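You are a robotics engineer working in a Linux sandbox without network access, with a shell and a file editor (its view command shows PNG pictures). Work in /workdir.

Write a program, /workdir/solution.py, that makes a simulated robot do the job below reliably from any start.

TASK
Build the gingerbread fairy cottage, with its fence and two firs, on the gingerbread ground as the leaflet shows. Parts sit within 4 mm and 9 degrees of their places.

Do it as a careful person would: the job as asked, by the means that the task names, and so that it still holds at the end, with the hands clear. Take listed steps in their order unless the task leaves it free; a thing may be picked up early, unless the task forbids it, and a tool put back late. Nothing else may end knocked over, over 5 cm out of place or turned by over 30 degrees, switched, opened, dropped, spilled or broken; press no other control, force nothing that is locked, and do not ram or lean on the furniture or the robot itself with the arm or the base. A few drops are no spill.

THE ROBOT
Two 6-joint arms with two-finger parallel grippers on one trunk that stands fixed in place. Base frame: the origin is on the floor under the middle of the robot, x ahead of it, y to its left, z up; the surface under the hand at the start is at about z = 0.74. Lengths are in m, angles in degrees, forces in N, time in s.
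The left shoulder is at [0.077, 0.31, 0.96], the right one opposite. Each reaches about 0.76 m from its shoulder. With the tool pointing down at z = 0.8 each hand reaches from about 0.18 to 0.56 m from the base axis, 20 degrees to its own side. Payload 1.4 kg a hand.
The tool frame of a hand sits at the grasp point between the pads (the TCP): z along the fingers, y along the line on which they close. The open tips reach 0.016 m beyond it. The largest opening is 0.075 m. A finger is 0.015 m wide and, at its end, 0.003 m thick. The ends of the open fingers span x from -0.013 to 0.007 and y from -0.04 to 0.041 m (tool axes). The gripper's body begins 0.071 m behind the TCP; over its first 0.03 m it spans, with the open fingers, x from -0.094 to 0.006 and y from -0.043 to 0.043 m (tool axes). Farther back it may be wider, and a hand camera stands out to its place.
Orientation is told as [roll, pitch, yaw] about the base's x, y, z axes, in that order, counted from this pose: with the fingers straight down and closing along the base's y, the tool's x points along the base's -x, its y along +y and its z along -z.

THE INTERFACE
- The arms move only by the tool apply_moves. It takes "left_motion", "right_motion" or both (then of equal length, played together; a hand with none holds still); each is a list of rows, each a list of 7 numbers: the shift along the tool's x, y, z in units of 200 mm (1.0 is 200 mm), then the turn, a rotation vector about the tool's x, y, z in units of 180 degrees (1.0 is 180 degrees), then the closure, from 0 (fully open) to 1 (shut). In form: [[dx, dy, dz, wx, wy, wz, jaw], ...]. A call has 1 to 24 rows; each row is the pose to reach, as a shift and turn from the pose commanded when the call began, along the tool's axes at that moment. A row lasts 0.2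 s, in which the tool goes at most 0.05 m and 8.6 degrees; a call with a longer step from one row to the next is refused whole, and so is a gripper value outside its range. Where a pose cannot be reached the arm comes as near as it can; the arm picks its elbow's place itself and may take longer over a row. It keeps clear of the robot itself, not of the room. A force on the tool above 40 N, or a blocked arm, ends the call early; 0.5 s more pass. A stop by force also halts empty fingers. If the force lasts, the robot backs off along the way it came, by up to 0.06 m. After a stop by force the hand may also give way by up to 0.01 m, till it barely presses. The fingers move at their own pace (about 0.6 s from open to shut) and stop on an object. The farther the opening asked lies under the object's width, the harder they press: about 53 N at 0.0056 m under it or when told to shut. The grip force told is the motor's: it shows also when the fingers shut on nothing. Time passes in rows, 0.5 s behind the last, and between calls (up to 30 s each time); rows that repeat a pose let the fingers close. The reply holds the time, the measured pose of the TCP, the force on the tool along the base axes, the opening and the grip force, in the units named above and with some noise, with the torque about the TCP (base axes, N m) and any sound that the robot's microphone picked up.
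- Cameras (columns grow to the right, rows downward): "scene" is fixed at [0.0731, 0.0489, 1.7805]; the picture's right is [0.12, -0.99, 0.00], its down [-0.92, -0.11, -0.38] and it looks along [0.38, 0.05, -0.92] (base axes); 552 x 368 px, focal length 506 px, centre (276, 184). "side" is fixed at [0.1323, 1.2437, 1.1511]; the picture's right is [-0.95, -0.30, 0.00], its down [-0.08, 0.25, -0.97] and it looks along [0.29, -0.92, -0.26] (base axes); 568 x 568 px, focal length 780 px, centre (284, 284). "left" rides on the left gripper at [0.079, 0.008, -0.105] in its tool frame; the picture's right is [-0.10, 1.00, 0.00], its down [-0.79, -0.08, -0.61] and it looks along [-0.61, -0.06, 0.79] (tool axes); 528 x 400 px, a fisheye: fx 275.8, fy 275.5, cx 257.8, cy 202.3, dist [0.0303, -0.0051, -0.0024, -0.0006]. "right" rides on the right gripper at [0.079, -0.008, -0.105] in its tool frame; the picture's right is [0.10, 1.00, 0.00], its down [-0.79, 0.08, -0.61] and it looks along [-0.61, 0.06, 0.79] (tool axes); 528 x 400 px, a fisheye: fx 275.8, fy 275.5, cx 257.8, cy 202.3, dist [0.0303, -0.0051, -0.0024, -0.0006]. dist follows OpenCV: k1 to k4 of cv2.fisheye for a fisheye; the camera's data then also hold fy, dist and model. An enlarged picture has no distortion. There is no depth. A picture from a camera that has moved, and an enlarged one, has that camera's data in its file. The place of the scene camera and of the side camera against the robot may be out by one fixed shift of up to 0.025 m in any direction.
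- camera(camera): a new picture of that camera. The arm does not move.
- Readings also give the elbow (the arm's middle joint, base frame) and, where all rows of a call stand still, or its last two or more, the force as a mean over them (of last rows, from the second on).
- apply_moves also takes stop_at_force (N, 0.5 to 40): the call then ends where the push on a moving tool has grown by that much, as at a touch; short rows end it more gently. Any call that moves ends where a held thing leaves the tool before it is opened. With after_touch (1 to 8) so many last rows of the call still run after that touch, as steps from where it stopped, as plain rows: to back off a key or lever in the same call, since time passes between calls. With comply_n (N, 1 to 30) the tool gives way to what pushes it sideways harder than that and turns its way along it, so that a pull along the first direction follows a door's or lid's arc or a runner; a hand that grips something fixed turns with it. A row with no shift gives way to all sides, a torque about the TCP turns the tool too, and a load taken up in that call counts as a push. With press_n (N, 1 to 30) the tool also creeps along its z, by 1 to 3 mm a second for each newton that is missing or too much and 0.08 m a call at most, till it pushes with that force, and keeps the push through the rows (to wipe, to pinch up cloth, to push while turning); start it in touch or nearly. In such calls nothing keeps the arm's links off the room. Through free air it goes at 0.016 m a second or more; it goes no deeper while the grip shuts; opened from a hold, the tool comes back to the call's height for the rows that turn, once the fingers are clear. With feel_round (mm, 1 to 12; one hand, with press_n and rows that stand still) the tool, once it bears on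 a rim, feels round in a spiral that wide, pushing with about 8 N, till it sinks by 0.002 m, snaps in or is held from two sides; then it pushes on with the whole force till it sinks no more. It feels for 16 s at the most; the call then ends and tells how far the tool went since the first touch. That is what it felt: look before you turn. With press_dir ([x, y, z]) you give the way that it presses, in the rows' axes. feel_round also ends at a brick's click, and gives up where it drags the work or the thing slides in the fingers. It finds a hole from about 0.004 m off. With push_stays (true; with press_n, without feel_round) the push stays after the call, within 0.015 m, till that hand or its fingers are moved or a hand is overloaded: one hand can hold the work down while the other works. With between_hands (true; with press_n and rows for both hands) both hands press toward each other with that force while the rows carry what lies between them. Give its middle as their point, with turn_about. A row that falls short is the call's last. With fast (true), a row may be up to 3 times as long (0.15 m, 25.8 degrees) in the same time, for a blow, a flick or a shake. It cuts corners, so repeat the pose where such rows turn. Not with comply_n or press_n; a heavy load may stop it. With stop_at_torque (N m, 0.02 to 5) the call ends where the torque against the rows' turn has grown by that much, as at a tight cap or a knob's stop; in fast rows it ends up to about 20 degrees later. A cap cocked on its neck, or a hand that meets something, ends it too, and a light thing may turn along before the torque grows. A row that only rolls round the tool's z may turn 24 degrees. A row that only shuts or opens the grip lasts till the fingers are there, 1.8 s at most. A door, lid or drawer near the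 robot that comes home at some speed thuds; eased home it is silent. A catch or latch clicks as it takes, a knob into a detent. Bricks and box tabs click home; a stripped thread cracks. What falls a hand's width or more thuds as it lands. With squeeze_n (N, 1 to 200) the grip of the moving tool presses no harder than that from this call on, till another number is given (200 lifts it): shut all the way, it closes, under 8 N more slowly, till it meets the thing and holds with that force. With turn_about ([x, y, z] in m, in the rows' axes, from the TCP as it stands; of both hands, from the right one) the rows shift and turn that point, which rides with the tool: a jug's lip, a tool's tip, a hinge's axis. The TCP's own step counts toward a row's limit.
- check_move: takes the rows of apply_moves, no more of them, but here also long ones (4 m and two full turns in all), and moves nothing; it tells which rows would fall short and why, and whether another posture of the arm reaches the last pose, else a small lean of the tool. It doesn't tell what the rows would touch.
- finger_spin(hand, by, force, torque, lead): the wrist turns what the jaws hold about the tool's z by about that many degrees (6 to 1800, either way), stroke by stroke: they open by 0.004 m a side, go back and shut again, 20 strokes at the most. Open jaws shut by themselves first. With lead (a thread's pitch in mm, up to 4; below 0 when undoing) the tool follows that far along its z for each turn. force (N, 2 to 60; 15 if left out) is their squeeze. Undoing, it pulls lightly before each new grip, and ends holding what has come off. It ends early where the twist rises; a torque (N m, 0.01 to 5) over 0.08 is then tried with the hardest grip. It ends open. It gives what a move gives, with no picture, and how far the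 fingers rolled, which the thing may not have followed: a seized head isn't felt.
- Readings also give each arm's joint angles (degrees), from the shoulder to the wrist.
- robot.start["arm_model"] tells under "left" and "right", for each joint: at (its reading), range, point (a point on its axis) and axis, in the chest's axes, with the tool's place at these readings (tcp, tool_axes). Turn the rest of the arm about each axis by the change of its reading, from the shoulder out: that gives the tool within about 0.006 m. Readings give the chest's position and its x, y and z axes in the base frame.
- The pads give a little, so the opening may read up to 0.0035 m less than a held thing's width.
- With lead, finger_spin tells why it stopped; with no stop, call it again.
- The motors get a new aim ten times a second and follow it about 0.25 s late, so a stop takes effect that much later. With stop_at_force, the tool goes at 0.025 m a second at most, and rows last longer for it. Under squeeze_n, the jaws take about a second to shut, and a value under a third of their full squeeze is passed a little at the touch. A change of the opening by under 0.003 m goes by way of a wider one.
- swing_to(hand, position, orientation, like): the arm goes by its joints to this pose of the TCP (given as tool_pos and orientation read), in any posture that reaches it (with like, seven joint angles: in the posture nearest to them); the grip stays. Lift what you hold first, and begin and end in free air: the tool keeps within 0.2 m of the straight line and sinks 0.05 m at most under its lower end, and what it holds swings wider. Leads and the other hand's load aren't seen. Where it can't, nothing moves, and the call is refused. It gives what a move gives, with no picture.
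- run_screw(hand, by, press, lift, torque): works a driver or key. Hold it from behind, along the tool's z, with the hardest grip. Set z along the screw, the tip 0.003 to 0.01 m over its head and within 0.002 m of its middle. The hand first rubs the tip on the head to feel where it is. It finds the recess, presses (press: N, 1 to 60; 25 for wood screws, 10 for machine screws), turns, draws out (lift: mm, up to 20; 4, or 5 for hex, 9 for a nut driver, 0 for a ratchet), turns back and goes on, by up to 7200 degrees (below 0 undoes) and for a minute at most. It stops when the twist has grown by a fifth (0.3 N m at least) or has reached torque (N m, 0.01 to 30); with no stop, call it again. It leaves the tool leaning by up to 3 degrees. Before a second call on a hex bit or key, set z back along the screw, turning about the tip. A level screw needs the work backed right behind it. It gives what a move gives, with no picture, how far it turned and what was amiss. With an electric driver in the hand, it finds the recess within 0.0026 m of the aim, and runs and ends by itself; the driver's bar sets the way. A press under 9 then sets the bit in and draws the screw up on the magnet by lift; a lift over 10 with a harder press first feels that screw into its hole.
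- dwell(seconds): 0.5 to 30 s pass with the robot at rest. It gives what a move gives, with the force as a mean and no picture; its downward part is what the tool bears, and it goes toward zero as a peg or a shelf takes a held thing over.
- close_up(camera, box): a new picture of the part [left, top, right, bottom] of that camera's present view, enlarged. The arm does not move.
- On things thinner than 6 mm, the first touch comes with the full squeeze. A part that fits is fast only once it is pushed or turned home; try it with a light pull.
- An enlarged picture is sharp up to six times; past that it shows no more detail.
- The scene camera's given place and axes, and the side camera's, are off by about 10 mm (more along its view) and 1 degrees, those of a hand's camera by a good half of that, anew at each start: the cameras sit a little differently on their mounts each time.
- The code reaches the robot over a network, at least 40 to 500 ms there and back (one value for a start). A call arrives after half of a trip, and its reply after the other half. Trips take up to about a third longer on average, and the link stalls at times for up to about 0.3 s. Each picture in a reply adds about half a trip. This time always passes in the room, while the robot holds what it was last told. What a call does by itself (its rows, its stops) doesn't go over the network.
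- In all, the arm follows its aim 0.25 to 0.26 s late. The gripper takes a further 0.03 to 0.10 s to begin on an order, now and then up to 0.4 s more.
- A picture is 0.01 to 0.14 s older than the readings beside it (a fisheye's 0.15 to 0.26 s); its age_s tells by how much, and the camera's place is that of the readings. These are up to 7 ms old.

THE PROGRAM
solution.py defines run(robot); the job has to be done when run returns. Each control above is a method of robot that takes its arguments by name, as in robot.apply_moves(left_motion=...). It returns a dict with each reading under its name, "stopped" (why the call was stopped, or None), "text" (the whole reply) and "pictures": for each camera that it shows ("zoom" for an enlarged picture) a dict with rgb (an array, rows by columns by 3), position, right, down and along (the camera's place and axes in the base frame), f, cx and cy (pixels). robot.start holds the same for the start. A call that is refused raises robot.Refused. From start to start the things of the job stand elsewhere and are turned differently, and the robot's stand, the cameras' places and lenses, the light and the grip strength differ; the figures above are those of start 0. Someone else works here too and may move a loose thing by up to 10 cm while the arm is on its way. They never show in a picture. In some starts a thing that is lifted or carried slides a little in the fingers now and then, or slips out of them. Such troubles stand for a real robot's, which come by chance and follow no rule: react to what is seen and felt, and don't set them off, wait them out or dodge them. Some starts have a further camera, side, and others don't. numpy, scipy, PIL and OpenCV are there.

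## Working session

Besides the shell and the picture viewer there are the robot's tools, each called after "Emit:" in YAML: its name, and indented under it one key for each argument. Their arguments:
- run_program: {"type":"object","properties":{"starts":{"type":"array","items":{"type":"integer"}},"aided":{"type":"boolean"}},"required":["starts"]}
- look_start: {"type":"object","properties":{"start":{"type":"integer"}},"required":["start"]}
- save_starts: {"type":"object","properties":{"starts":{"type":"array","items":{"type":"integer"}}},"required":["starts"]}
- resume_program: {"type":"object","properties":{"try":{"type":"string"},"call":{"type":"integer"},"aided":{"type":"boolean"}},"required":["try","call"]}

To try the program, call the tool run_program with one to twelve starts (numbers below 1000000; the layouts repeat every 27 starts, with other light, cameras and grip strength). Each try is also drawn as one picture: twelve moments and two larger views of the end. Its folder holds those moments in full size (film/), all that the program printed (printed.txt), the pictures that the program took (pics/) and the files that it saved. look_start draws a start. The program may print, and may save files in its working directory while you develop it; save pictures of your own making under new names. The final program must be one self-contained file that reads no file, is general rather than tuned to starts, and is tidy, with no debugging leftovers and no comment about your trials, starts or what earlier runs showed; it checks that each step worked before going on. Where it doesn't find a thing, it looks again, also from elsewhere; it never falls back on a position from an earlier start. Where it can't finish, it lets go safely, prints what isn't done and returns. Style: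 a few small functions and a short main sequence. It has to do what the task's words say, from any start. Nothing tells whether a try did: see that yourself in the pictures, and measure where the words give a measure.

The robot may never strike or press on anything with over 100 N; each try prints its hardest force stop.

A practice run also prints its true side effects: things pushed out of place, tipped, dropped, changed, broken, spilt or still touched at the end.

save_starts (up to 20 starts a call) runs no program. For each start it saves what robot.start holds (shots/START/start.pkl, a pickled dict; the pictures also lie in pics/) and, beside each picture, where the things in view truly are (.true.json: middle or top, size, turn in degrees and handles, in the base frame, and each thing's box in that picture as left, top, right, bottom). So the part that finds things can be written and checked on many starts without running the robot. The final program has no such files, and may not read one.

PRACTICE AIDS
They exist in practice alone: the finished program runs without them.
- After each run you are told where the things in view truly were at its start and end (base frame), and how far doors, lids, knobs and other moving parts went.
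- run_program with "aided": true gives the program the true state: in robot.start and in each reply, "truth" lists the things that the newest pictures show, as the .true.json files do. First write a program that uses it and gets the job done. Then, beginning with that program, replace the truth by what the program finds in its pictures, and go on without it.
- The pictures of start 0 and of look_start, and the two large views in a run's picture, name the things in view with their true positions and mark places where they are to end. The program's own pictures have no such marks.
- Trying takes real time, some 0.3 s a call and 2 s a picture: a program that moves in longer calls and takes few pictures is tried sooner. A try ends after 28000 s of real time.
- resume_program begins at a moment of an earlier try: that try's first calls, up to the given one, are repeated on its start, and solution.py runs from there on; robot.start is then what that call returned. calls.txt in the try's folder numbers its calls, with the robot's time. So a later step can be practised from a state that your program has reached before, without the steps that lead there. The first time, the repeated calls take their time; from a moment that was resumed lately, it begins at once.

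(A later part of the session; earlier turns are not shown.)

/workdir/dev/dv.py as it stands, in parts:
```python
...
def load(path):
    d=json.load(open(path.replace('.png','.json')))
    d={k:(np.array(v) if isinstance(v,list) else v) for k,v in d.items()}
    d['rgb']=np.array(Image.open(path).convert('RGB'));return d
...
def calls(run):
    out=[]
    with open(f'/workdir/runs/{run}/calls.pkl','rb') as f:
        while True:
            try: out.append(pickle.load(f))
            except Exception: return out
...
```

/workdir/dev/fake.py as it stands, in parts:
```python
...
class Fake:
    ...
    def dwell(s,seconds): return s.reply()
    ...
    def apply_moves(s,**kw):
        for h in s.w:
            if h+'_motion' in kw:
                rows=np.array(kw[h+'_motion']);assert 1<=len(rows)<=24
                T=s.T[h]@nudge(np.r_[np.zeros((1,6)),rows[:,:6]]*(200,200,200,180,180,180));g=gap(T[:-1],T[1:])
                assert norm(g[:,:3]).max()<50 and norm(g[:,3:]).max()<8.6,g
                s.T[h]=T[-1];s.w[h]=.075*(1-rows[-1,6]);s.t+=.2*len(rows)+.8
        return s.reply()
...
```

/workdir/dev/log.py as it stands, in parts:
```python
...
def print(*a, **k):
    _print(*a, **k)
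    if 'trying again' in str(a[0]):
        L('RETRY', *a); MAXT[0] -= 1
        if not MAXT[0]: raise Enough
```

```bash
cd /workdir && cat dev/exp8.py | head -70; cat dev/exp26.py; ls runs | head -60 | tr '\n' ' '
```

```text
def raw(arm, openings, dz=0, **k):
    rows = [[0, 0, dz / 200, 0, 0, 0] + [1 - o / 75] for o in openings]
    if dz: rows[-1][2] = 0
    r = arm.robot.apply_moves(**{arm.name + '_motion': rows}, **k); arm.opening = openings[-1]; arm.read(r)
    if r['stopped']: arm.aim = arm.q
    return bool(r['stopped'])
METHODS = dict(E=lambda a, o: raw(a, [26]) | raw(a, [o]) | raw(a, [o] * 2), G=lambda a, o: raw(a, [38]) | raw(a, [o]) | raw(a, [o] * 2),
               H=lambda a, o: raw(a, [26]) | raw(a, [o + 0.5]) | raw(a, [o + 0.5] * 2))
def assemble(room):
    Arm.clasp = lambda arm, w: setattr(arm, 'squeeze', 5) or setattr(arm, 'width', 7)
    k = int(room.ground.T[0, 3] > 420) * 2
    for part in sorted(room.parts, key=lambda p: p.centre[0]):
        if part.shape in (ROOF, ROLL): continue
        try:
            views = locate(room, part)
            hs = holds(room, part, part.T, 5, [g for g in grips(part.shape) if g.width == 7])
            if not hs: continue
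            hold = min(hs, key=lambda h: h.cost + h.grip.cost); arm = hold.arm
            room.park(room.other(arm)); grasp(room, hold, part, views); k += 1
            out = f'{part.shape.name[:4]} {arm.name[0]}'; o = 5.7
            if k % 3 == 0:
                for n in range(3):
                    raw(arm, [19], squeeze_n=200); stop = raw(arm, [0] * 8, squeeze_n=2 + k // 3 % 2 * 5); out += f" Q{2 + k // 3 % 2 * 5}:{arm.width * 10:.0f}/{arm.squeeze:.0f}{'!' * stop}"
                raw(arm, [19], squeeze_n=200)
            else:
              for n in range(18):
                name = 'EGH'[(k + n) % 3]; stop = METHODS[name](arm, o); out += f" {name}{arm.squeeze:.0f}{'!' * stop}"
                if arm.squeeze < 1.5 or stop:
                    o -= 1.3; out += f'({arm.width:.1f}) |'
                    if o < 4: break
            print(out); let_go(arm, hold.grip)
        except Trouble as e: print(part.shape.name, e)
MAXT[0] = 99
def bring_near(room): pass
def assemble(room):
    def close(arm, pre, op, sq, rows=8):
        stop = ''
        if pre: arm.opening = pre; arm.play([arm.aim] * 2, squeeze_n=200)
        arm.opening = op
        try: arm.play([arm.aim] * rows, squeeze_n=sq)
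        except Trouble as e: stop = 'STOP'
        a = f'{arm.width:.1f}/{arm.squeeze:.1f}{stop}'
        return a
    def z(room, arm, part):
        snap(room, arm, part.centre, 70)
        return min(SPY.truth, key=lambda t: norm(np.array(t['centre']) * 1e3 - part.centre))['centre'][2] * 1e3
    def trial(part, ways, variants, wide, rise):
        try:
            views = locate(room, part)
            hold = cheapest(holds(room, part, part.T, 10 * Z, ways), part); arm = hold.arm
            room.park(room.other(arm))
            approach(room, arm, hold.grip, part, views)
        except Trouble as e: return L('EXP', part.shape.name, e)
        T = arm.tool(arm.aim); out = ''
        try:
            for k, v in enumerate(variants):
                out += f' {v}:' * (k == 0 or v != variants[k - 1]) + ' ' + close(arm, *v)
                if k == len(variants) - 1 or v != variants[k + 1]:
                    z0 = z(room, arm, part); arm.slide(shift(z=rise) @ T, pace=0.25, rest=2); out += f' up{z(room, arm, part) - z0:.0f}'; arm.slide(T, pace=0.25, rest=2)
                arm.opening = wide; arm.play([arm.aim] * 2, squeeze_n=200)
        except Trouble as e: out += str(e)
        L('EXP', part.shape.name[:4], arm.name[0], out)
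        arm.jaws(hold.grip.opening); arm.slide(T @ pose(hold.grip.out * 45))
    roll = next(p for p in room.parts if p.shape is ROLL)
    trial(roll, grips(ROLL), [v for v in [(14.5, 11.2, 200), (14, 10.6, 200), (13.5, 10, 200), (0, 0, 1, 14), (0, 0, 2, 12)] for _ in range(2)], 18, 10)
    V = [(9.2, 6, 200), (8.7, 5.5, 200), (0, 0, 1, 14), (0, 0, 2, 12), (8.3, 5, 200), (9, 0, 1, 10)]
    for k, n in enumerate((2, 4, 5, 9, 3, 10)):
        part = room.parts[n]
        trial(part, [g for g in grips(part.shape) if g.width == 7], [V[k]] * 3 + [V[0]] + [V[(k + 1) % 6]] * 2 + [V[0]], 19, 7)
002_start0 003_start10 004_start0 005_start10 005_start11 005_start8 006_start11 006_start6 006_start8 006_start9 007_start3 007_start9 008_start0 008_start1 008_start10 008_start11 008_start2 008_start3 008_start4 008_start5 008_start6 008_start7 008_start8 008_start9 009_start1 009_start10 009_start6 009_start7 010_start7 010_start8 011_start0 011_start7 011_start8 012_start8 013_start8 014_start8 015_start0 015_start7 015_start9 016_start7 016_start8 016_start9 017_start8 017_start9 018_start8 018_start9 019_start11 019_start9 020_start11 021_start11 021_start8 022_start6 022_start8 022_start9 023_start2 023_start4 023_start8 024_start2 024_start27 024_start28 
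```

```bash
cd /workdir && for s in 13 35 38 6; do echo "== $s"; grep EXP runs/027_start$s/log.txt | sed 's/cpu *[0-9]* //' | cut -c1-420; done; cat dev/rec.py
```

```text
== 13
  84    224 EXP ridge roll the ridge roll is no longer where it was
 124    302 EXP wall l  (9.2, 6, 200): 6.5/0.0 6.0/1.0 6.3/0.5 6.6/0.0 up0 (8.7, 5.5, 200): 5.7/4.7 6.1/3.2 up2 (9.2, 6, 200): 5.8/1.6 up0
 171    386 EXP fenc r  (8.7, 5.5, 200): 5.9/0.1STOP 5.5/2.5 6.2/0.1 up0 (9.2, 6, 200): 6.5/0.1 up0 (0, 0, 1, 14): 5.4/4.7 5.4/5.2 up7 (9.2, 6, 200): 5.7/2.3 up4
 212    469 EXP door r  (0, 0, 1, 14): 5.5/5.2 6.0/5.7 5.2/5.2 up6 (9.2, 6, 200): 6.7/0.0 up1 (0, 0, 2, 12): 4.6/5.9 4.7/5.6 up4 (9.2, 6, 200): 6.1/0.1 up0
 255    542 EXP fork r  (0, 0, 2, 12): 5.1/5.0 4.0/5.9 4.0/5.6 up2 (9.2, 6, 200): 5.7/0.1 up0 (8.3, 5, 200): 5.6/0.1 4.3/0.1 up0 (9.2, 6, 200): 6.4/0.0 up0
 306    631 EXP wall l  (8.3, 5, 200): 6.4/9.9 5.3/2.7STOP 5.5/1.6 up3 (9.2, 6, 200): 5.6/0.8 up0 (9, 0, 1, 10): 4.8/5.2 4.6/4.4 up1 (9.2, 6, 200): 6.5/0.1 up0
 345    700 EXP fork r  (9, 0, 1, 10): 6.4/4.9 6.0/4.7 5.9/5.1 up5 (9.2, 6, 200): 6.5/0.1 6.1/0.1 6.8/0.0 6.4/2.7 up1
== 35
 132    267 EXP ridg r  (14.5, 11.2, 200): 11.6/1.7 11.5/1.5STOP up8 (14, 10.6, 200): 10.9/3.2 11.0/1.0 up0 (13.5, 10, 200): 10.3/0.0 10.1/0.1 up0 (0, 0, 1, 14): 7.3/38.9 7.5/43.1 up4 (0, 0, 2, 12): 7.2/37.7 8.1/6.0 up4the right arm was stopped: stopped in row 4 (right hand): the held thing left the tool; the commanded pose is now the measured one
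 176    343 EXP wall l  (9.2, 6, 200): 6.3/0.0 6.6/0.1 6.2/0.1 5.1/1.5 up3 (8.7, 5.5, 200): 5.3/0.7 5.5/1.3 up3 (9.2, 6, 200): 5.5/0.0 up2
 223    415 EXP fenc r  (8.7, 5.5, 200): 5.5/0.0STOP 5.2/4.0 5.4/2.4 up2 (9.2, 6, 200): 5.4/1.4 up1 (0, 0, 1, 14): 4.0/5.2 4.0/5.7 up5 (9.2, 6, 200): 5.5/0.0 up0
 264    488 EXP door r  (0, 0, 1, 14): 5.1/5.2 4.6/5.9 4.4/5.8 up5 (9.2, 6, 200): 6.1/0.0 up0 (0, 0, 2, 12): 3.9/20.7 4.7/6.4 up2 (9.2, 6, 200): 6.3/0.1 up0
 308    556 EXP fork r  (0, 0, 2, 12): 5.3/6.1 5.3/6.9 5.5/6.4 up3 (9.2, 6, 200): 6.8/0.1 up0 (8.3, 5, 200): 5.8/0.0 5.3/0.1 up0 (9.2, 6, 200): 5.7/0.1 up0
 358    632 EXP wall l  (8.3, 5, 200): 5.0/2.5STOP 5.6/0.7 5.2/5.7 up1 (9.2, 6, 200): 6.5/0.0 up0 (9, 0, 1, 10): 5.2/5.8 5.3/5.9 up6 (9.2, 6, 200): 6.1/0.3 up2
 399    701 EXP fork r  (9, 0, 1, 10): 4.0/5.5 3.6/20.3 3.8/5.6 up6 (9.2, 6, 200): 4.8/0.0 6.2/0.0 6.6/0.1 6.4/0.0 up0
== 38
 135    289 EXP ridg r  (14.5, 11.2, 200): 10.7/0.1 10.7/0.0 up0 (14, 10.6, 200): 10.7/0.4 11.0/0.1 up0 (13.5, 10, 200): 9.2/1.0 10.2/0.2 up1 (0, 0, 1, 14): 0.1/45.4 0.1/0.1 up0 (0, 0, 2, 12): 0.3/45.5 0.0/0.0 up0
 178    361 EXP wall l  (9.2, 6, 200): 6.2/0.0 5.9/0.0 6.9/0.0 7.3/0.1 up0 (8.7, 5.5, 200): 5.8/0.0 5.2/1.9 up4 (9.2, 6, 200): 5.6/0.3 up3
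 225    431 EXP fenc r  (8.7, 5.5, 200): 6.2/0.0STOP 6.0/0.1 5.0/0.6 up4 (9.2, 6, 200): 6.6/0.0 up0 (0, 0, 1, 14): 3.9/6.4 3.4/24.1 up5 (9.2, 6, 200): 5.2/0.1 up0
 266    506 EXP door r  (0, 0, 1, 14): 6.3/5.7 6.2/5.8 6.2/5.8 up6 (9.2, 6, 200): 6.4/2.1 up5 (0, 0, 2, 12): 5.8/6.7 6.0/6.6 up5 (9.2, 6, 200): 6.3/0.1 up0
 309    577 EXP fork r  (0, 0, 2, 12): 5.2/5.8 5.4/4.0 5.1/6.2 up4 (9.2, 6, 200): 5.8/0.0 up0 (8.3, 5, 200): 5.3/1.7 5.4/0.3 up1 (9.2, 6, 200): 5.6/0.6 up0
 359    652 EXP wall l  (8.3, 5, 200): 6.3/9.6 6.4/10.6 5.2/1.2STOP up7 (9.2, 6, 200): 5.5/0.1 up0 (9, 0, 1, 10): 3.4/5.4 3.9/4.8 up4 (9.2, 6, 200): 5.1/0.1 up0
 398    716 EXP fork r  (9, 0, 1, 10): 6.5/5.1 6.4/6.3 6.1/6.1 up4 (9.2, 6, 200): 6.3/1.1 6.2/3.3 6.6/0.0 6.8/0.1 up0
== 6
 138    272 EXP ridg r  (14.5, 11.2, 200): 11.5/2.5STOP 11.3/1.6 up7 (14, 10.6, 200): 10.9/3.3 10.5/1.8STOP up7 (13.5, 10, 200): 9.8/3.9STOP 9.1/1.3STOP up8 (0, 0, 1, 14): 10.0/2.4 6.4/5.3 up9 (0, 0, 2, 12): 6.2/5.4 7.3/1.5 up8
 182    346 EXP wall l  (9.2, 6, 200): 6.6/3.8 6.7/3.4 5.9/0.8 7.1/0.0 up0 (8.7, 5.5, 200): 6.0/2.2 5.9/1.9 up3 (9.2, 6, 200): 5.9/1.4 up4
 229    417 EXP fenc r  (8.7, 5.5, 200): 6.9/7.5 5.7/3.0STOP 5.8/4.5 up2 (9.2, 6, 200): 6.1/0.2 up0 (0, 0, 1, 14): 5.7/5.4 5.4/5.2 up5 (9.2, 6, 200): 5.7/1.6 up2
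 270    488 EXP door r  (0, 0, 1, 14): 5.6/5.8 4.8/5.2 4.9/5.4 up6 (9.2, 6, 200): 5.2/0.1 up2 (0, 0, 2, 12): 4.8/3.1 4.7/2.7 up3 (9.2, 6, 200): 5.4/0.4 up0
 313    552 EXP fork r  (0, 0, 2, 12): 5.3/5.6 5.7/5.8 5.6/5.9 up2 (9.2, 6, 200): 6.8/0.0 up0 (8.3, 5, 200): 5.4/5.2 5.6/7.0 up1 (9.2, 6, 200): 6.0/0.0 up0
 363    628 EXP wall l  (8.3, 5, 200): 5.5/2.5STOP 5.8/0.2 5.5/2.8 up6 (9.2, 6, 200): 6.4/0.1 up0 (9, 0, 1, 10): 4.7/4.8 4.7/5.5 up4 (9.2, 6, 200): 6.0/0.1 up0
 403    694 EXP fork r  (9, 0, 1, 10): 5.8/5.0 5.0/5.4 4.9/5.1 up2 (9.2, 6, 200): 6.2/0.0 6.1/0.0 5.9/0.1 6.7/0.0 up0

# ======== development only
import pickle, time, os, traceback
LOG = []
class Spy:
    def __init__(s, robot):
        s.robot = robot; s.start = robot.start; s.Refused = robot.Refused; s.truth = {}; s.n = 0; s.t = 0; s.wait = 0; s.last = robot.start
        s.f = open('calls.pkl', 'wb'); s.note(robot.start, 'start', {})
    def note(s, r, name, kw):
        d = {k: v for k, v in r.items() if k != 'pictures'}
        d['pictures'] = {k: {**p, 'rgb': cv2.imencode('.png', np.uint8(p['rgb']))[1]} for k, p in r.get('pictures', {}).items()}
        pickle.dump((name, kw, d), s.f); s.f.flush(); s.t = r.get('t', s.t)
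        if 'truth' in r: s.truth = r['truth']
        if 'left_width' in r: s.last = r
    def __getattr__(s, name):
        def call(**kw):
            r = getattr(s.robot, name)(**kw); s.n += 1; s.note(r, name, kw); return r
        return call
def truth_pose(t):
    n = t['name']; c = np.array(t['centre']) * 1e3; yaw = t.get('yaw', 0)
    if 'ground' in n: return GROUND, pose((c[0], c[1], LAWN)) @ spin(Z, yaw)
    if 'roof' in n and 'board' not in n: return ROOF, pose(c - (0, 0, 9)) @ spin(Z, yaw)
    if 'roll' in n: return ROLL, pose(c) @ spin(Z, yaw) @ spin(X, 90)
    for key, shape in (('doorway', DOORWAY_GABLE), ('window', WINDOW_GABLE), ('wall', WALL), ('cottage door', DOOR), ('fence', FENCE), ('forked', FORK), ('pointed', POINT)):
        if key in n: return shape, pose(c) @ spin(Z, yaw) @ spin(X, 90 - t['tilt']) @ pose(-shape.middle)
    return None, None
```

```bash
cd /workdir && cat dev/t61.py; python3 dev/t61.py gable 026 | cut -c1-170 | head -120
```

```text
import re,glob,sys,collections
num=lambda s:[float(x) for x in re.findall(r'-?\d+\.?\d*',s)]
for f in sorted(sum([glob.glob(f'/workdir/runs/{r}_*/log.txt') for r in sys.argv[2:]],[])):
    part=None;out=''
    for l in open(f):
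        if ' plan ' in l and 'tips' in l:
            name=l.split(' plan ')[1].split('  ')[0];lastplan=l.strip().rstrip(';').split(';')[-1]
        if 'clasp' in l and sys.argv[1] in name:
            z=num(lastplan.split(' z ')[1])[:3];out+=f"\n {f[14:25]} {name[:4]} {re.search('(left|right) w[0-9]+',lastplan).group()} z{z[0]:.1f},{z[2]:.1f} {l.split()[-2]}:"
        if 'stroke' in l and 'load' in l: g=num(l.split('load')[1]);st=g
        if 'start_in' in l and 'TROUBLE' not in l and sys.argv[1] in name:
            h=num(l.split('start_in')[1]);out+=f" {'IN' if 'True' in l else 'x'}({st[2]:.1f}|{h[3]:.0f})"
        if 'push_home' in l and sys.argv[1] in name: out+=' home' if 'True' in l else ' stuck'
        if 'slipped' in l and 'RETRY' in l and sys.argv[1] in name: out+=' SLIP'
    print(out,end='')
print()

 026_start10 door left w73 z0.0,0.3 67.9: IN(-0.9|5) home
 026_start10 wind left w73 z0.0,0.6 69.1: x(1.9|-5) x(1.8|-1) x(-0.1|3) x(0.8|7) x(-0.6|8) x(-0.4|9) x(0.3|8) x(1.6|3) x(1.1|6) x(-0.8|9) x(1.9|-0) x(0.6|-0) x(-0.0|-0) x
 026_start10 wind left w73 z0.0,0.5 42.6:
 026_start10 wind left w73 z0.0,0.6 69.5: x(2.2|0) x(-0.3|5) x(1.5|9) x(-0.3|8) x(0.9|8) x(0.6|8) x(0.7|9) x(3.6|2) x(-0.1|-0) x(0.6|-0) x(0.1|-0) x(0.7|-0) IN(-6.0|0) ho
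 026_start10 wind left w73 z0.0,-0.3 43.6:
 026_start10 wind left w73 z0.0,0.3 68.4: IN(-0.7|0) home
 026_start13 door left w73 z0.0,-0.5 68.8: IN(1.3|2) home
 026_start13 wind left w73 z0.0,-0.6 67.9: x(-3.3|1) x(-0.2|-4) x(-1.2|-9) x(-8.1|-8) x(4.3|-6) SLIP
 026_start13 wind right w73 z0.0,0.7 43.3: SLIP
 026_start13 wind right w73 z0.0,-0.7 42.3:
 026_start13 wind right w73 z0.0,-0.7 66.9:
 026_start2/ wind right w73 z0.0,-0.7 10.2:
 026_start2/ door left w73 z0.0,0.6 68.3: x(-1.0|-4) x(3.5|-3) x(-0.4|-0) x(-0.3|1) x(-0.9|2) x(-0.2|2) x(0.1|3) IN(0.4|2) home
 026_start2/ wind left w73 z0.0,0.7 69.1: SLIP
 026_start2/ wind left w73 z0.0,0.5 42.2:
 026_start2/ wind left w73 z0.0,0.5 67.2: IN(-1.0|-0) home
 026_start3/ door left w73 z0.0,-0.5 68.4: x(-2.6|1) x(-5.7|-5) x(-0.9|-9) x(0.7|-8) x(-0.7|-8) x(-0.1|-8) x(-2.5|1) x(-3.8|1) x(-1.9|0) x(-0.4|0) x(-0.8|0) x(-0.8|0) x(-
 026_start3/ door left w73 z0.0,0.3 14.4:
 026_start3/ door left w73 z0.0,0.3 70.5: IN(-0.5|2) home
 026_start3/ wind left w73 z0.0,-0.7 68.5: x(-4.2|6) x(-0.9|1) x(0.2|-4) x(-1.6|-8) x(-0.8|0) x(-0.5|0) x(-3.6|0) x(-3.0|1) x(-0.0|0) x(-0.7|0) x(-0.2|0) x(-0.6|0) x(-0.2
 026_start3/ wind right w7 z0.3,0.0 5.1: IN(0.8|0) home
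 026_start34 door left w73 z0.0,-0.5 69.1: IN(0.9|1) stuck IN(-0.0|1) home
 026_start34 wind left w73 z0.0,0.6 69.0: x(4.6|-2) x(-1.2|3) x(0.3|8) x(1.3|8) x(0.5|8) x(0.9|9) x(-0.5|8) IN(-3.3|0) home IN(-1.9|0) home
 026_start4/ door left w73 z0.0,0.7 68.2: IN(-1.8|-3) home
 026_start4/ wind left w73 z0.0,0.7 68.6: SLIP
 026_start4/ wind left w73 z0.0,0.6 68.3: x(2.3|-2) x(0.0|3) x(0.1|7) x(0.3|9) x(0.8|9) IN(-1.8|9) stuck x(2.5|-2) x(1.8|2) x(-0.6|7) x(1.7|-0) x(0.2|-0) x(0.8|-0) x(1.1|
 026_start4/ wind left w73 z0.0,0.5 43.6:
 026_start4/ wind left w73 z0.0,0.5 69.1: IN(-1.5|1) home
 026_start6/ door left w73 z0.0,-0.3 69.2: IN(2.8|1) home
 026_start6/ wind left w73 z0.0,0.5 68.8: IN(-1.8|-2) home
 026_start8/ door left w73 z0.0,-0.3 69.2: IN(0.5|2) home
 026_start8/ wind left w73 z0.0,-0.5 67.9: IN(-2.1|2) home
```

```bash
cd /workdir && cp main.py dev/main_ctx10.py && cat > solution.py <<'E'
import numpy as np
def run(robot):
    t=[0]
    def go(ops, dz=0, **k):
        rows=[[0,0,(dz*(i+1)/len(ops) if i+1<len(ops) else 0)/200,0,0,0,1-o/75] for i,o in enumerate(ops)]
        r=robot.apply_moves(left_motion=rows, **k); dt=r['t']-t[0]; t[0]=r['t']
        return f"{r['left_width']*1e3:.1f}/{r['left_finger_force']:.1f}({dt:.1f}s)"
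    def dw():
        r=robot.dwell(seconds=0.5); t[0]=r['t']; return f"{r['left_width']*1e3:.1f}"
    go([19])
    print('fast', *[(go([19]), go([11.2]), dw(), dw())[1:] for _ in range(4)])
    print('3mm', *[(go([14.5]), go([11.2]), dw())[1:] for _ in range(4)])
    print('ramp still', *[(go([19]), go(np.linspace(15,11.2,20)), dw())[1:] for _ in range(4)])
    print('ramp shift', *[(go([19]), go(np.linspace(15,11.2,20),0.3), dw())[1:] for _ in range(4)])
    print('ramp shift2', *[(go([19]), go(np.linspace(15,11.2,20),4), dw())[1:] for _ in range(4)])
    go([14])
    print('steps still', *[go([o]*2) for o in np.arange(13.5,10,-0.5)])
    go([19]); go([14])
    print('steps shift', *[go([o]*2,0.3) for o in np.arange(13.5,10,-0.5)])
    go([19]); go([14])
    print('steps shift2', *[go([o]*2,3) for o in np.arange(13.5,10,-0.5)])
    print('slow7', *[(go([19],squeeze_n=200), go([11.2]*8,squeeze_n=7), dw())[1:] for _ in range(4)])
    print('slow7 1row', *[(go([25],squeeze_n=200), go([11.2],squeeze_n=7), dw())[1:] for _ in range(3)])
    r=robot.apply_moves(left_motion=[[0,0,0,0,0,0,1-10.5/75]]); print(r['text'])
E
```

```text
(no output)
```

Emit:
run_program:
  starts: [6]

```text
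start 6: the program ran to its end; ended at 181 s after 113 calls; force stops 0; side effects: none; picture: runs/028_start6/film.png
truly, at the start (base frame, m): gingerbread ground middle [0.402, 0.057, 0.751], turned -165.0 degrees; doorway gable middle [0.501, 0.368, 0.811], turned -77.0 degrees; window gable middle [0.55, 0.38, 0.811], turned -77.0 degrees; cottage door middle [0.429, -0.195, 0.775], turned -74.0 degrees; cottage fence middle [0.456, -0.288, 0.771], turned -74.0 degrees; cottage wall middle [0.4, 0.344, 0.776], turned -77.0 degrees; forked fir half middle [0.479, -0.19, 0.788], turned -74.0 degrees; pointed fir half middle [0.527, -0.176, 0.792], turned -74.0 degrees; cottage wall middle [0.448, 0.356, 0.776], turned -77.0 degrees; forked fir half middle [0.509, -0.29, 0.788], turned -74.0 degrees; pointed fir half middle [0.557, -0.276, 0.792], turned -74.0 degrees; cottage roof middle [0.266, 0.437, 0.76], turned 2.0 degrees; cottage roof middle [0.27, 0.287, 0.76], turned 2.0 degrees; wafer ridge roll middle [0.364, -0.176, 0.747], turned -172.0 degrees; marble roof board middle [0.268, 0.362, 0.744], turned -88.0 degrees; moss brownie middle [0.338, -0.48, 0.758], turned -90.0 degrees
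truly, at the end (base frame, m): gingerbread ground middle [0.402, 0.057, 0.751], turned -165.0 degrees; doorway gable middle [0.501, 0.368, 0.811], turned -77.0 degrees; window gable middle [0.55, 0.38, 0.811], turned -77.0 degrees; cottage door middle [0.429, -0.195, 0.775], turned -74.0 degrees; cottage fence middle [0.456, -0.288, 0.771], turned -74.0 degrees; cottage wall middle [0.4, 0.344, 0.776], turned -77.0 degrees; forked fir half middle [0.479, -0.19, 0.788], turned -74.0 degrees; pointed fir half middle [0.527, -0.176, 0.792], turned -74.0 degrees; cottage wall middle [0.448, 0.356, 0.776], turned -77.0 degrees; forked fir half middle [0.509, -0.29, 0.788], turned -74.0 degrees; pointed fir half middle [0.557, -0.276, 0.792], turned -74.0 degrees; cottage roof middle [0.266, 0.437, 0.76], turned 2.0 degrees; cottage roof middle [0.27, 0.287, 0.76], turned 2.0 degrees; wafer ridge roll middle [0.364, -0.176, 0.747], turned -172.0 degrees; marble roof board middle [0.268, 0.362, 0.744], turned -88.0 degrees; moss brownie middle [0.338, -0.48, 0.758], turned -90.0 degrees
fast ('11.5/0.0(1.0s)', '11.5', '11.5') ('11.4/0.0(0.8s)', '11.4', '11.4') ('11.3/0.1(1.0s)', '11.3', '11.3') ('11.5/0.0(0.8s)', '11.5', '11.5')
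3mm ('11.3/0.0(1.4s)', '11.3') ('11.1/0.1(1.3s)', '11.1') ('11.1/0.1(0.8s)', '11.1') ('11.6/0.0(0.8s)', '11.6')
ramp still ('11.2/0.0(5.3s)', '11.2') ('11.8/0.0(5.2s)', '11.8') ('11.6/0.1(4.6s)', '11.6') ('11.3/0.0(5.2s)', '11.3')
ramp shift ('11.4/0.0(5.7s)', '11.4') ('11.0/0.2(5.4s)', '11.0') ('11.8/0.0(5.2s)', '11.8') ('10.8/0.0(5.1s)', '10.8')
ramp shift2 ('12.1/0.0(4.7s)', '12.1') ('11.9/0.0(5.0s)', '11.9') ('11.5/0.0(4.6s)', '11.5') ('11.9/0.1(4.9s)', '11.9')
steps still 14.0/0.1(1.0s) 14.0/0.1(1.0s) 12.7/0.0(1.5s) 12.7/0.0(1.1s) 11.3/0.1(1.5s) 11.3/0.1(1.0s) 10.2/0.0(1.5s)
steps shift 14.1/0.1(1.0s) 13.0/0.1(1.2s) 13.0/0.1(1.0s) 12.1/0.1(1.6s) 12.1/0.1(1.0s) 12.1/0.1(1.0s) 11.0/0.1(1.2s)
steps shift2 13.8/0.1(1.0s) 12.4/0.0(1.6s) 12.4/0.0(1.0s) 12.4/0.0(1.0s) 11.8/0.2(1.0s) 11.8/0.0(1.0s) 10.4/0.1(1.5s)
slow7 ('11.2/0.0(2.9s)', '11.2') ('10.3/0.1(2.6s)', '10.3') ('14.3/0.1(3.1s)', '12.5') ('10.4/0.0(2.6s)', '10.4')
slow7 1row ('12.4/0.0(2.1s)', '12.4') ('12.3/0.0(2.1s)', '15.0') ('11.8/0.1(1.4s)', '11.8')
t: 180.5
left_tool_pos: [0.2773, 0.4375, 0.9621]
left_orientation: [0.4, 0.1, -0.1]
left_contact_force: [1.8, 2.0, 1.3]
left_mean force: [-0.62, -0.11, -0.25]
left_moment: [-0.01, 0.01, -0.07]
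left_width: 0.0136
left_finger_force: 0.4
left_joint angles: [-27.5, 5.1, 0.0, 103.4, 71.4, 90.4, -27.5]
left_elbow: [0.0983, 0.3198, 1.2247]
right_tool_pos: [0.2403, -0.4808, 1.0163]
right_orientation: [-0.7, 0.0, -0.4]
right_contact_force: [-0.9, 0.1, 0.1]
right_mean force: [0.18, 0.08, 0.42]
right_moment: [0.0, 0.01, 0.0]
right_width: 0.0749
right_finger_force: 0.1
right_joint angles: [-38.6, 3.6, 0.0, 92.5, 83.4, 90.6, -38.2]
right_elbow: [0.0883, -0.3242, 1.2228]
left joints allow a turn about the tool's z of: [90.0, -150.0]
chest position: [-0.0, -0.0001, 0.96]
chest axes: [[1.0, 0.0, 0.0], [0.0, 1.0, 0.0], [0.0, 0.0, 1.0]]
```

```bash
cd /workdir && grep -h "clasp 13" runs/02[0-6]*/log.txt | wc -l; for f in runs/02[0-6]*/log.txt; do x=$(grep "clasp 13" $f | awk '{printf "%s/%s ", $(NF-1), $NF}'); [ -n "$x" ] && echo $f $x; done; python3 - <<'E'
import pickle
f=open('/workdir/runs/027_start38/calls.pkl','rb'); n=0; last=None
while True:
    try: name,kw,d=pickle.load(f)
    except EOFError: break
    for t in d.get('truth',[]):
        if 'roll' in t['name']:
            s={k:v for k,v in t.items() if k not in('box','boxes')}
            if s!=last and n>90 and n<150: print(n,s)
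            last=s
    n+=1
E
```

```text
15
runs/026_start13/log.txt 10.2/1.1 9.8/1.0 10.3/0.2 9.3/2.5
runs/026_start2/log.txt 10.2/6.0 9.7/6.3 9.2/5.0
runs/026_start3/log.txt 9.7/8.3
runs/026_start4/log.txt 10.4/5.5
runs/026_start6/log.txt 9.8/6.1
runs/026_start8/log.txt 9.4/2.6 9.5/7.4 10.0/3.8 10.1/0.1 9.4/1.6
91 {'name': 'wafer ridge roll', 'centre': [0.666, -0.315, 0.745], 'size': [0.013, 0.12, 0.013], 'yaw': -178.0, 'tilt': 5, 'foot_top_z': [0.738, 0.752]}
92 {'name': 'wafer ridge roll', 'centre': [0.665, -0.315, 0.745], 'size': [0.013, 0.12, 0.013], 'yaw': -178.0, 'tilt': 16, 'foot_top_z': [0.737, 0.753]}
93 {'name': 'wafer ridge roll', 'centre': [0.666, -0.315, 0.745], 'size': [0.013, 0.12, 0.013], 'yaw': -179.0, 'tilt': 18, 'foot_top_z': [0.736, 0.753]}
94 {'name': 'wafer ridge roll', 'centre': [0.667, -0.315, 0.744], 'size': [0.013, 0.12, 0.013], 'yaw': -178.0, 'tilt': 30, 'foot_top_z': [0.735, 0.753]}
96 {'name': 'wafer ridge roll', 'centre': [0.666, -0.315, 0.744], 'size': [0.013, 0.12, 0.013], 'yaw': -178.0, 'tilt': 41, 'foot_top_z': [0.734, 0.753]}
99 {'name': 'wafer ridge roll', 'centre': [0.667, -0.315, 0.744], 'size': [0.013, 0.12, 0.013], 'yaw': -178.0, 'tilt': 41, 'foot_top_z': [0.734, 0.753]}
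100 {'name': 'wafer ridge roll', 'centre': [0.668, -0.315, 0.744], 'size': [0.013, 0.12, 0.013], 'yaw': -178.0, 'tilt': 49, 'foot_top_z': [0.734, 0.753]}
101 {'name': 'wafer ridge roll', 'centre': [0.668, -0.315, 0.744], 'size': [0.013, 0.12, 0.013], 'yaw': -178.0, 'tilt': 41, 'foot_top_z': [0.734, 0.753]}
102 {'name': 'wafer ridge roll', 'centre': [0.667, -0.315, 0.743], 'size': [0.013, 0.12, 0.013], 'yaw': -178.0, 'tilt': 54, 'foot_top_z': [0.734, 0.753]}
103 {'name': 'wafer ridge roll', 'centre': [0.668, -0.315, 0.743], 'size': [0.013, 0.12, 0.013], 'yaw': -178.0, 'tilt': 53, 'foot_top_z': [0.734, 0.753]}
104 {'name': 'wafer ridge roll', 'centre': [0.669, -0.315, 0.744], 'size': [0.013, 0.12, 0.013], 'yaw': -179.0, 'tilt': 42, 'foot_top_z': [0.734, 0.753]}
106 {'name': 'wafer ridge roll', 'centre': [0.668, -0.315, 0.744], 'size': [0.013, 0.12, 0.013], 'yaw': -179.0, 'tilt': 61, 'foot_top_z': [0.735, 0.753]}
108 {'name': 'wafer ridge roll', 'centre': [0.669, -0.315, 0.744], 'size': [0.013, 0.12, 0.013], 'yaw': -179.0, 'tilt': 48, 'foot_top_z': [0.734, 0.753]}
109 {'name': 'wafer ridge roll', 'centre': [0.668, -0.315, 0.743], 'size': [0.013, 0.12, 0.013], 'yaw': -179.0, 'tilt': 54, 'foot_top_z': [0.734, 0.753]}
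111 {'name': 'wafer ridge roll', 'centre': [0.669, -0.315, 0.743], 'size': [0.013, 0.12, 0.013], 'yaw': -179.0, 'tilt': 42, 'foot_top_z': [0.734, 0.753]}
112 {'name': 'wafer ridge roll', 'centre': [0.669, -0.315, 0.743], 'size': [0.013, 0.12, 0.013], 'yaw': -179.0, 'tilt': 54, 'foot_top_z': [0.734, 0.753]}
114 {'name': 'wafer ridge roll', 'centre': [0.669, -0.315, 0.743], 'size': [0.013, 0.12, 0.013], 'yaw': -179.0, 'tilt': 50, 'foot_top_z': [0.734, 0.753]}
116 {'name': 'wafer ridge roll', 'centre': [0.668, -0.315, 0.744], 'size': [0.013, 0.12, 0.013], 'yaw': -179.0, 'tilt': 63, 'foot_top_z': [0.735, 0.752]}
118 {'name': 'wafer ridge roll', 'centre': [0.668, -0.315, 0.744], 'size': [0.013, 0.12, 0.013], 'yaw': -179.0, 'tilt': 52, 'foot_top_z': [0.734, 0.753]}
119 {'name': 'wafer ridge roll', 'centre': [0.668, -0.315, 0.743], 'size': [0.013, 0.12, 0.013], 'yaw': -179.0, 'tilt': 54, 'foot_top_z': [0.734, 0.753]}
120 {'name': 'wafer ridge roll', 'centre': [0.674, -0.315, 0.743], 'size': [0.013, 0.12, 0.013], 'yaw': -177.0, 'tilt': 54, 'foot_top_z': [0.734, 0.753]}
122 {'name': 'wafer ridge roll', 'centre': [0.675, -0.315, 0.743], 'size': [0.013, 0.12, 0.013], 'yaw': -177.0, 'tilt': 54, 'foot_top_z': [0.734, 0.753]}
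127 {'name': 'wafer ridge roll', 'centre': [0.677, -0.315, 0.743], 'size': [0.013, 0.12, 0.013], 'yaw': -177.0, 'tilt': 54, 'foot_top_z': [0.734, 0.753]}
129 {'name': 'wafer ridge roll', 'centre': [0.681, -0.315, 0.743], 'size': [0.013, 0.12, 0.013], 'yaw': -179.0, 'tilt': 54, 'foot_top_z': [0.734, 0.753]}
```

```bash
cd /workdir && cat > dev/t63.py <<'E'
import pickle,sys,re
run=sys.argv[1]; a,b=int(sys.argv[2]),int(sys.argv[3])
f=open(f'/workdir/runs/{run}/calls.pkl','rb'); n=0; last=None
while n<=b:
    try: name,kw,d=pickle.load(f)
    except EOFError: break
    if n>=a and 'left_width' in d:
        s=f"L {d['left_width']*1e3:.1f}/{d['left_finger_force']:.1f} R {d['right_width']*1e3:.1f}/{d['right_finger_force']:.1f}"
        m=[f"{k[0]}->{75*(1-v[-1][6]):.1f}x{len(v)}" for k,v in kw.items() if 'motion' in k]
        print(n,name[:5],*m,s,(d.get('stopped') or '')[:60], d.get('sound',''))
    n+=1
E
grep -E "plan (roof|pointed)|clasp|RETRY" runs/026_start2/log.txt | sed -n '/plan roof/,$p' | cut -c1-230; echo;  grep -E "plan (roof|pointed)|clasp|RETRY" runs/026_start10/log.txt | sed -n '/plan roof/,$p' | cut -c1-230
```

```text
 477   1061 cpu 313 plan roof  left w18 tips [0.  0.  5.5] z [ 0.  0. -1.] cost 11.2; right w7 tips [-26.1   1.    0. ] z [0.87 0.5  0.  ] cost 6.4;
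 484   1082 cpu 314   clasp 18 -> 17.2 8.0
 489   1093 cpu 318 RETRY no free way for the right arm; trying again
 491   1098 cpu 322 plan roof  left w18 tips [-1.5 -0.2  3.2] z [-0. -0. -1.] cost 12.5; right w7 tips [-26.1   1.    0. ] z [0.87 0.5  0.  ] cost 7.3;
 504   1132 cpu 325   clasp 7 -> 5.7 8.4
 531   1175 cpu 333 plan roof  left w18 tips [0.9 0.  6.7] z [ 0.21  0.   -0.98] cost 0.9;
 538   1193 cpu 334   clasp 18 -> 17.0 8.5
 571   1260 cpu 346   clasp 13 -> 9.7 6.3
 580   1281 cpu 359 RETRY the ridge roll cannot be made out over its place; trying again
 594   1344 cpu 391   clasp 13 -> 9.2 5.0
 603   1362 cpu 395 RETRY no free way for the right arm; trying again
 632   1423 cpu 407   clasp 38 -> 38.2 4.6
 658   1476 cpu 416   clasp 38 -> 38.2 6.5
 681   1516 cpu 439 plan pointed fir half  right w38 tips [ 0.  51.5  4.8] z [ 0.   -0.89  0.45] cost 17.6; left w56 tips [-0.  30.8  0.3] z [ 0.    0.5  -0.87] cost 10.8; right w38 tips [ 0.  50.1  3.4] z [ 0.   -0.95  0.31] cost
 688   1545 cpu 440   clasp 38 -> 37.7 5.9
 704   1580 cpu 442   clasp 56 -> 50.1 0.0
 708   1585 cpu 442 RETRY the fingers missed the pointed fir half; trying again
 710   1589 cpu 455 plan pointed fir half  right w39 tips [-0.2 47.1  5.4] z [ 0.   -0.9   0.44] cost 18.6; left w56 tips [ 0.  31.3 -1.1] z [ 0.    0.26 -0.97] cost 11.5; right w38 tips [ 0.  50.1  3.4] z [ 0.   -0.95  0.31] cost
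 712   1607 cpu 455 RETRY the pointed fir half slipped out of the right hand; trying again
 726   1638 cpu 467 plan pointed fir half 
 726   1638 cpu 468 plan pointed fir half 
 726   1638 cpu 469 plan pointed fir half  left w38 tips [ 0.  49.3 -1.8] z [ 0.   -0.99 -0.16] cost 0.8;
 726   1638 cpu 470 RETRY no hand can bring the pointed fir half to its place; trying again

 636   1288 cpu 352 plan roof  left w18 tips [-0.   0.   5.5] z [-0.  0. -1.] cost 21.5; right w7 tips [-23.  -41.1   0. ] z [0.5  0.87 0.  ] cost 16.8; left w7 tips [26.1 -4.   0. ] z [-0.87 -0.5   0.  ] cost 6.5;
 644   1332 cpu 353   clasp 18 -> 17.2 6.5
 655   1358 cpu 357   clasp 7 -> 5.3 7.8
 674   1401 cpu 360   clasp 7 -> 3.9 0.8
 678   1407 cpu 360 RETRY the fingers missed the roof; trying again
 680   1413 cpu 366 plan roof  right w7 tips [-21.5 -37.9  -0.6] z [0.5  0.86 0.  ] cost 13.1; left w7 tips [26.1 -4.   0. ] z [-0.87 -0.5   0.  ] cost 6.8;
 692   1447 cpu 370   clasp 7 -> 4.7 0.0
 696   1453 cpu 370 RETRY the fingers missed the roof; trying again
```

```bash
cd /workdir && python3 dev/t63.py 026_start2 501 509; echo; python3 dev/t63.py 026_start2 700 712; echo;  python3 dev/t63.py 026_start10 652 660;echo; python3 dev/t63.py 026_start10 671 678; echo; python3 dev/t63.py 026_start6 295 301; cat dev/t42.py
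```

```text
501 apply r->19.0x12 L 17.2/7.8 R 18.9/0.0  
502 apply r->19.0x12 L 17.2/8.0 R 18.9/0.1  
503 apply r->19.0x12 L 17.2/8.2 R 18.9/0.2  
504 apply r->4.0x8 L 17.3/8.5 R 5.7/8.4  
505 apply l->14.7x1 L 17.3/8.0 R 5.7/8.1  
506 apply l->22.2x4 L 22.6/0.0 R 5.4/6.9  
507 apply l->30.0x1 L 30.5/0.1 R 5.4/7.2  
508 apply l->30.0x5 L 30.5/0.0 R 5.4/7.6  
509 apply l->30.0x12 L 30.5/0.1 R 5.4/7.1  

700 apply l->68.0x12 L 68.5/0.1 R 37.7/5.8  
701 apply l->49.8x8 L 50.1/0.0 R 43.2/0.1 stopped in row 8 (left hand): the held thing left the tool;  
702 dwell L 50.1/0.0 R 33.7/0.0  
703 swing L 50.1/0.0 R 33.7/0.0  
704 apply l->49.8x8 L 50.1/0.0 R 33.7/0.1  
705 apply l->49.8x1 L 50.1/0.1 R 33.7/0.1  
706 apply l->60.0x4 L 60.5/0.0 R 33.7/0.1  
707 apply l->68.0x1 L 68.1/0.0 R 33.7/0.0  
708 apply l->68.0x6 L 68.1/0.0 R 33.7/0.1  
709 apply l->68.0x14 L 68.1/0.0 R 33.7/0.0  
711 apply l->68.0x9 L 68.1/0.1 R 33.7/0.0  
712 apply r->33.8x6 L 68.1/0.1 R 33.7/0.1  

652 apply r->19.0x2 L 17.2/5.6 R 18.7/0.0  
653 apply r->19.0x4 L 17.2/5.8 R 18.7/0.0  
654 apply r->19.0x12 L 17.2/5.4 R 18.7/0.0  
655 apply r->4.0x8 L 17.6/7.1 R 5.3/7.8  
656 apply l->14.7x1 L 17.6/7.4 R 5.3/7.8  
657 apply l->22.2x4 L 22.0/0.1 R 5.3/7.5  
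658 apply l->30.0x1 L 29.7/0.1 R 5.3/7.7  
659 apply l->30.0x6 L 29.7/0.1 R 5.3/8.0  
660 apply l->30.0x20 L 29.7/0.1 R 5.3/7.5  

671 apply l->4.0x8 L 6.4/0.1 R 3.6/57.9 stopped in row 4 (left hand): the held thing left the tool;  
672 dwell L 3.9/0.6 R 4.5/0.0  
673 swing L 3.9/0.9 R 4.5/0.0  
674 apply l->4.0x8 L 3.9/0.8 R 4.5/0.4  
675 apply l->4.0x1 L 3.9/0.7 R 4.5/0.2  
676 apply l->11.0x4 L 10.9/0.1 R 4.1/2.1  
677 apply l->50.0x1 L 50.1/0.1 R 4.1/1.9  
678 apply l->50.0x6 L 50.1/0.0 R 4.1/1.6  

295 apply r->19.0x4 L 17.0/7.7 R 19.5/0.0  
296 apply r->19.0x12 L 17.0/7.9 R 19.5/0.0  
297 apply r->4.0x8 L 17.1/9.6 R 6.6/9.6  
298 apply l->14.7x1 L 17.1/9.2 R 6.6/9.5  
299 apply l->22.0x4 L 22.2/0.0 R 6.5/8.5  
300 apply l->30.0x1 L 30.3/0.1 R 6.5/9.0  
301 apply l->30.0x6 L 30.3/0.1 R 6.5/8.3  
"planner only: for each layout the plans for all parts"
from fake import *
np.set_printoptions(precision=0,suppress=True,linewidth=220)
def setup(n):
    room=M.Room(Fake(n));free=list(truths(n))
    room.ground.T=[t[1] for t in free if t[0] is GROUND][0]
    for p in room.parts:
        k=[k for k,t in enumerate(free) if t[0] is p.shape][0];room.found(p,free.pop(k)[1])
    M.search=lambda *a:0;M.marble=lambda *a:true_boards(n);survey(room);allot(room);return room
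def chain_(h):
    t=''
    while isinstance(h,Hold): t+=f'{h.arm.name[0].upper()}{h.grip.width:.0f}';h=h.then
    return t
def walk(room):
    for part in room.parts:
        yield part
        part.T=room.ground.T@part.place;part.built=True
def counts(room,part):
    ways=grips(part.shape);S=holds(room,part,part.T,headroom(room,part)*Z,ways)
    G=[h for tw in twins(part.shape,part.place) for h in holds(room,part,room.ground.T@tw,(part.entry+HOVER)*Z,ways)]
    f=lambda H:' '.join(f'{k}x{v}' for k,v in sorted(collections.Counter(f'{h.arm.name[0].upper()}{h.grip.width:.0f}' for h in H).items()))
    return f'at {part.centre} S[{f(S)}] G[{f(G)}]'
import collections
if __name__=='__main__':
  for n in map(int,sys.argv[1:]):
    room=setup(n);t0=time.time();pull=best_pull(room);t0=time.time()-t0;T=room.ground.T
    blocking=in_way(room,pull)
    if 1:
        room.ground.T=pose(pull)@T
        for p in blocking: p.T=p.T.copy();p.T[:2,3]=(340,-230) if p.shape is ROLL else (330,400)
    out=f'{n} {t0:.0f}s G{T[:2,3]} yaw {np.degrees(np.arctan2(T[1,0],T[0,0])):.0f} to{room.ground.T[:2,3]} {[p.shape.name[:4] for p in blocking]}';more=[]
    for part in walk(room):
        t=time.time();h=plan(room,part,0);out+=f' {part.shape.name[:4]}:{chain_(h)}'+(f'({h.cost:.0f})' if h else 'NONE')
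        if not h: out+=' perch' if perch(room,part) is not None else ''
        if not h or h.cost>12: more.append(f'    {part.shape.name} {counts(room,part)}')
    print(out,*more,sep='\n',flush=True)
```

```bash
cd /workdir && cat dev/fake.py | head -60; cat dev/ed.py; cat mk.sh build.sh; python3 - <<'E'
import json,glob
for n in range(14):
    f=sorted(glob.glob(f'/workdir/shots/{n}/**/*scene*.true.json',recursive=True))[0]
    T=json.load(open(f)); T=T if isinstance(T,list) else T.get('things',T)
    o=''
    for t in T:
        nm=t['name']
        if any(k in nm for k in('ground','gable','roof','roll','pointed','cottage door')) and 'board' not in nm:
            c=t.get('centre') or t.get('middle'); o+=f" {nm.split()[-2][:3] if 'gable' in nm or 'half' in nm else nm.split()[-1][:4]}({c[0]*1e3:.0f},{c[1]*1e3:.0f},{t.get('yaw',0):.0f})"
    print(n,o)
E
```

```text
"kinematic stand-in for the robot: checks rows, gives blank pictures"
from dv import *
import os
class Refused(Exception): pass
class Fake:
    Refused=Refused
    def __init__(s,n):
        s.start=pickle.load(open(f'/workdir/shots/{n}/start.pkl','rb'));s.t=0;s.T={};s.w={'left':.075,'right':.075};s.mount={};s.calls=0
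        for h in s.w:
            T=pose(np.array(s.start[h+'_tool_pos'])*1e3);T[:3,:3]=Rotation.from_euler('xyz',s.start[h+'_orientation'],degrees=True).as_matrix();s.T[h]=T@DOWN
            s.mount[h]=inv(s.T[h])@camera_pose(s.start['pictures'][h])
    def reply(s):
        r={'t':s.t,'stopped':None};s.calls+=1
        for h in s.w:
            r[h+'_tool_pos']=s.T[h][:3,3]/1e3;r[h+'_orientation']=Rotation.from_matrix((s.T[h]@inv(DOWN))[:3,:3]).as_euler('xyz',degrees=True);r[h+'_width']=s.w[h];r[h+'_contact_force']=[0,0,0];r[h+'_finger_force']=0
        return r
    def swing_to(s,hand,position,orientation): return s.reply()
    def dwell(s,seconds): return s.reply()
    def camera(s,camera): return {'pictures':{camera:s.start['pictures'][camera]}}
    def apply_moves(s,**kw):
        for h in s.w:
            if h+'_motion' in kw:
                rows=np.array(kw[h+'_motion']);assert 1<=len(rows)<=24
                T=s.T[h]@nudge(np.r_[np.zeros((1,6)),rows[:,:6]]*(200,200,200,180,180,180));g=gap(T[:-1],T[1:])
                assert norm(g[:,:3]).max()<50 and norm(g[:,3:]).max()<8.6,g
                s.T[h]=T[-1];s.w[h]=.075*(1-rows[-1,6]);s.t+=.2*len(rows)+.8
        return s.reply()
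    def close_up(s,camera,box):
        C=s.T[camera]@s.mount[camera];s.t+=2.5
        return {'pictures':{'zoom':dict(rgb=np.zeros((528,528,3),np.uint8),f=600,cx=264,cy=264,position=C[:3,3]/1e3,right=C[:3,0],down=C[:3,1],along=C[:3,2])}}

def true_boards(n):
    things={t['name']:t for cam in('scene','side') if os.path.exists(f'/workdir/shots/{n}/pics/000_{cam}.true.json') for t in json.load(open(f'/workdir/shots/{n}/pics/000_{cam}.true.json'))['things'] if 'board' in t['name']}
    if 'marble wafer board' not in things:
        d=[t for t in json.load(open(f'/workdir/shots/{n}/pics/000_scene.true.json'))['things']+json.load(open(f'/workdir/shots/{n}/pics/000_side.true.json'))['things'] if 'fence' in t['name'] or 'cottage door' in t['name']]
        c=np.mean([t['centre'] for t in d],0);things['w']=dict(centre=(c[0]-.1,c[1]+.01,.744),yaw=-90,size=(.16,.06,.008))
    return np.concatenate([np.zeros((0,3))]+[put(pose(np.array(t['centre'])*1e3)@spin(Z,t['yaw']),grid(np.arange(-.5,.51,.05)*t['size'][0]*1e3,np.arange(-.5,.51,.1)*t['size'][1]*1e3,(4,))) for t in things.values()])
def sub(f,a,b):
    s=open(f).read();assert s.count(a)==1,(f,a,s.count(a));open(f,'w').write(s.replace(a,b))
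def between(f,a,b,new):
    s=open(f).read();i=s.index(a);j=s.index(b,i+1) if b else len(s);open(f,'w').write(s[:i]+new+s[j:])
#!/bin/bash
cd /workdir; ./build.sh dev/rec.py dev/log.py "$@"; cd dev; python3 smoke.py 2>&1 | tail -5
#!/bin/bash
# build.sh [dev appendix...] : main.py = src/*.py ; solution.py = main.py (+ appendix)
cd /workdir; cat src/*.py > main.py
if [ "$1" = none ]; then exit; fi
cat main.py $@ > solution.py
0  grou(470,77,-9) doo(563,382,-111) win(610,365,-111) door(451,-148,-95) fir(550,-168,-95) fir(540,-271,-95) roof(326,446,2) roof(331,296,2) roll(301,-168,88)
1  grou(528,126,-88) doo(576,446,-83) win(625,452,-83) door(454,-169,-69) fir(551,-143,-69) fir(587,-241,-69) roof(322,551,102) roof(331,152,-6) roll(366,-278,-25)
2  grou(537,172,-176) doo(605,404,-95) win(655,400,-95) door(486,-133,-82) fir(586,-128,-82) fir(602,-231,-82) roof(437,607,-98) roof(376,447,-15) roll(604,-14,-81)
3  grou(470,125,11) doo(568,396,-90) win(618,396,-90) door(451,-117,-94) fir(550,-134,-94) fir(543,-237,-94) roof(341,620,-82) roof(350,408,-1) roll(635,-107,12)
4  grou(522,49,-90) doo(659,393,-84) win(709,398,-84) door(503,-226,-79) fir(603,-217,-79) fir(623,-319,-79) roof(382,487,64) roof(388,295,0) roll(354,-15,0)
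5  grou(526,104,-87) doo(549,445,-92) win(599,443,-92) door(496,-146,-100) fir(593,-172,-100) fir(576,-275,-100) roof(344,510,1) roof(326,374,-175) roll(302,-120,103)
6  grou(402,57,-165) doo(501,368,-77) win(550,380,-77) door(429,-195,-74) fir(527,-176,-74) fir(557,-276,-74) roof(266,437,2) roof(270,287,2) roll(364,-176,-172)
7  grou(495,99,-95) doo(568,428,-88) win(617,429,-88) door(458,-128,-90) fir(558,-138,-90) fir(558,-242,-90) roof(328,520,133) roof(344,354,4) roll(648,-346,123)
8  grou(476,65,-93) doo(515,381,-100) win(564,373,-100) door(476,-213,-100) fir(573,-239,-100) fir(555,-342,-100) roof(284,369,-155) roof(255,217,-176) roll(289,-143,-78)
9  grou(359,-22,11) doo(487,331,-87) win(536,333,-87) door(340,-245,-98) fir(438,-269,-98) fir(424,-372,-98) roof(227,378,-111) roof(232,226,39) roll(529,-337,-19)
10  grou(518,13,-88) doo(555,296,-93) win(605,293,-93) door(440,-235,-89) fir(540,-243,-89) fir(541,-347,-89) roof(350,423,-5) roof(337,273,-5) roll(627,-235,-33)
11  grou(402,6,-91) doo(424,318,-87) win(474,321,-87) door(346,-229,-91) fir(446,-241,-91) fir(444,-345,-91) roof(219,420,-1) roof(216,270,-1) roll(665,-317,-179)
12  grou(498,110,-90) doo(571,429,-93) win(621,426,-93) door(473,-116,-97) fir(571,-138,-97) fir(558,-242,-97) roof(354,476,-175) roof(317,284,179) roll(260,-122,138)
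13  grou(514,94,-90) doo(567,422,-87) win(617,425,-87) door(452,-169,-78) fir(552,-158,-78) fir(573,-260,-78) roof(338,515,1) roof(346,344,6) roll(306,1,-151)
```

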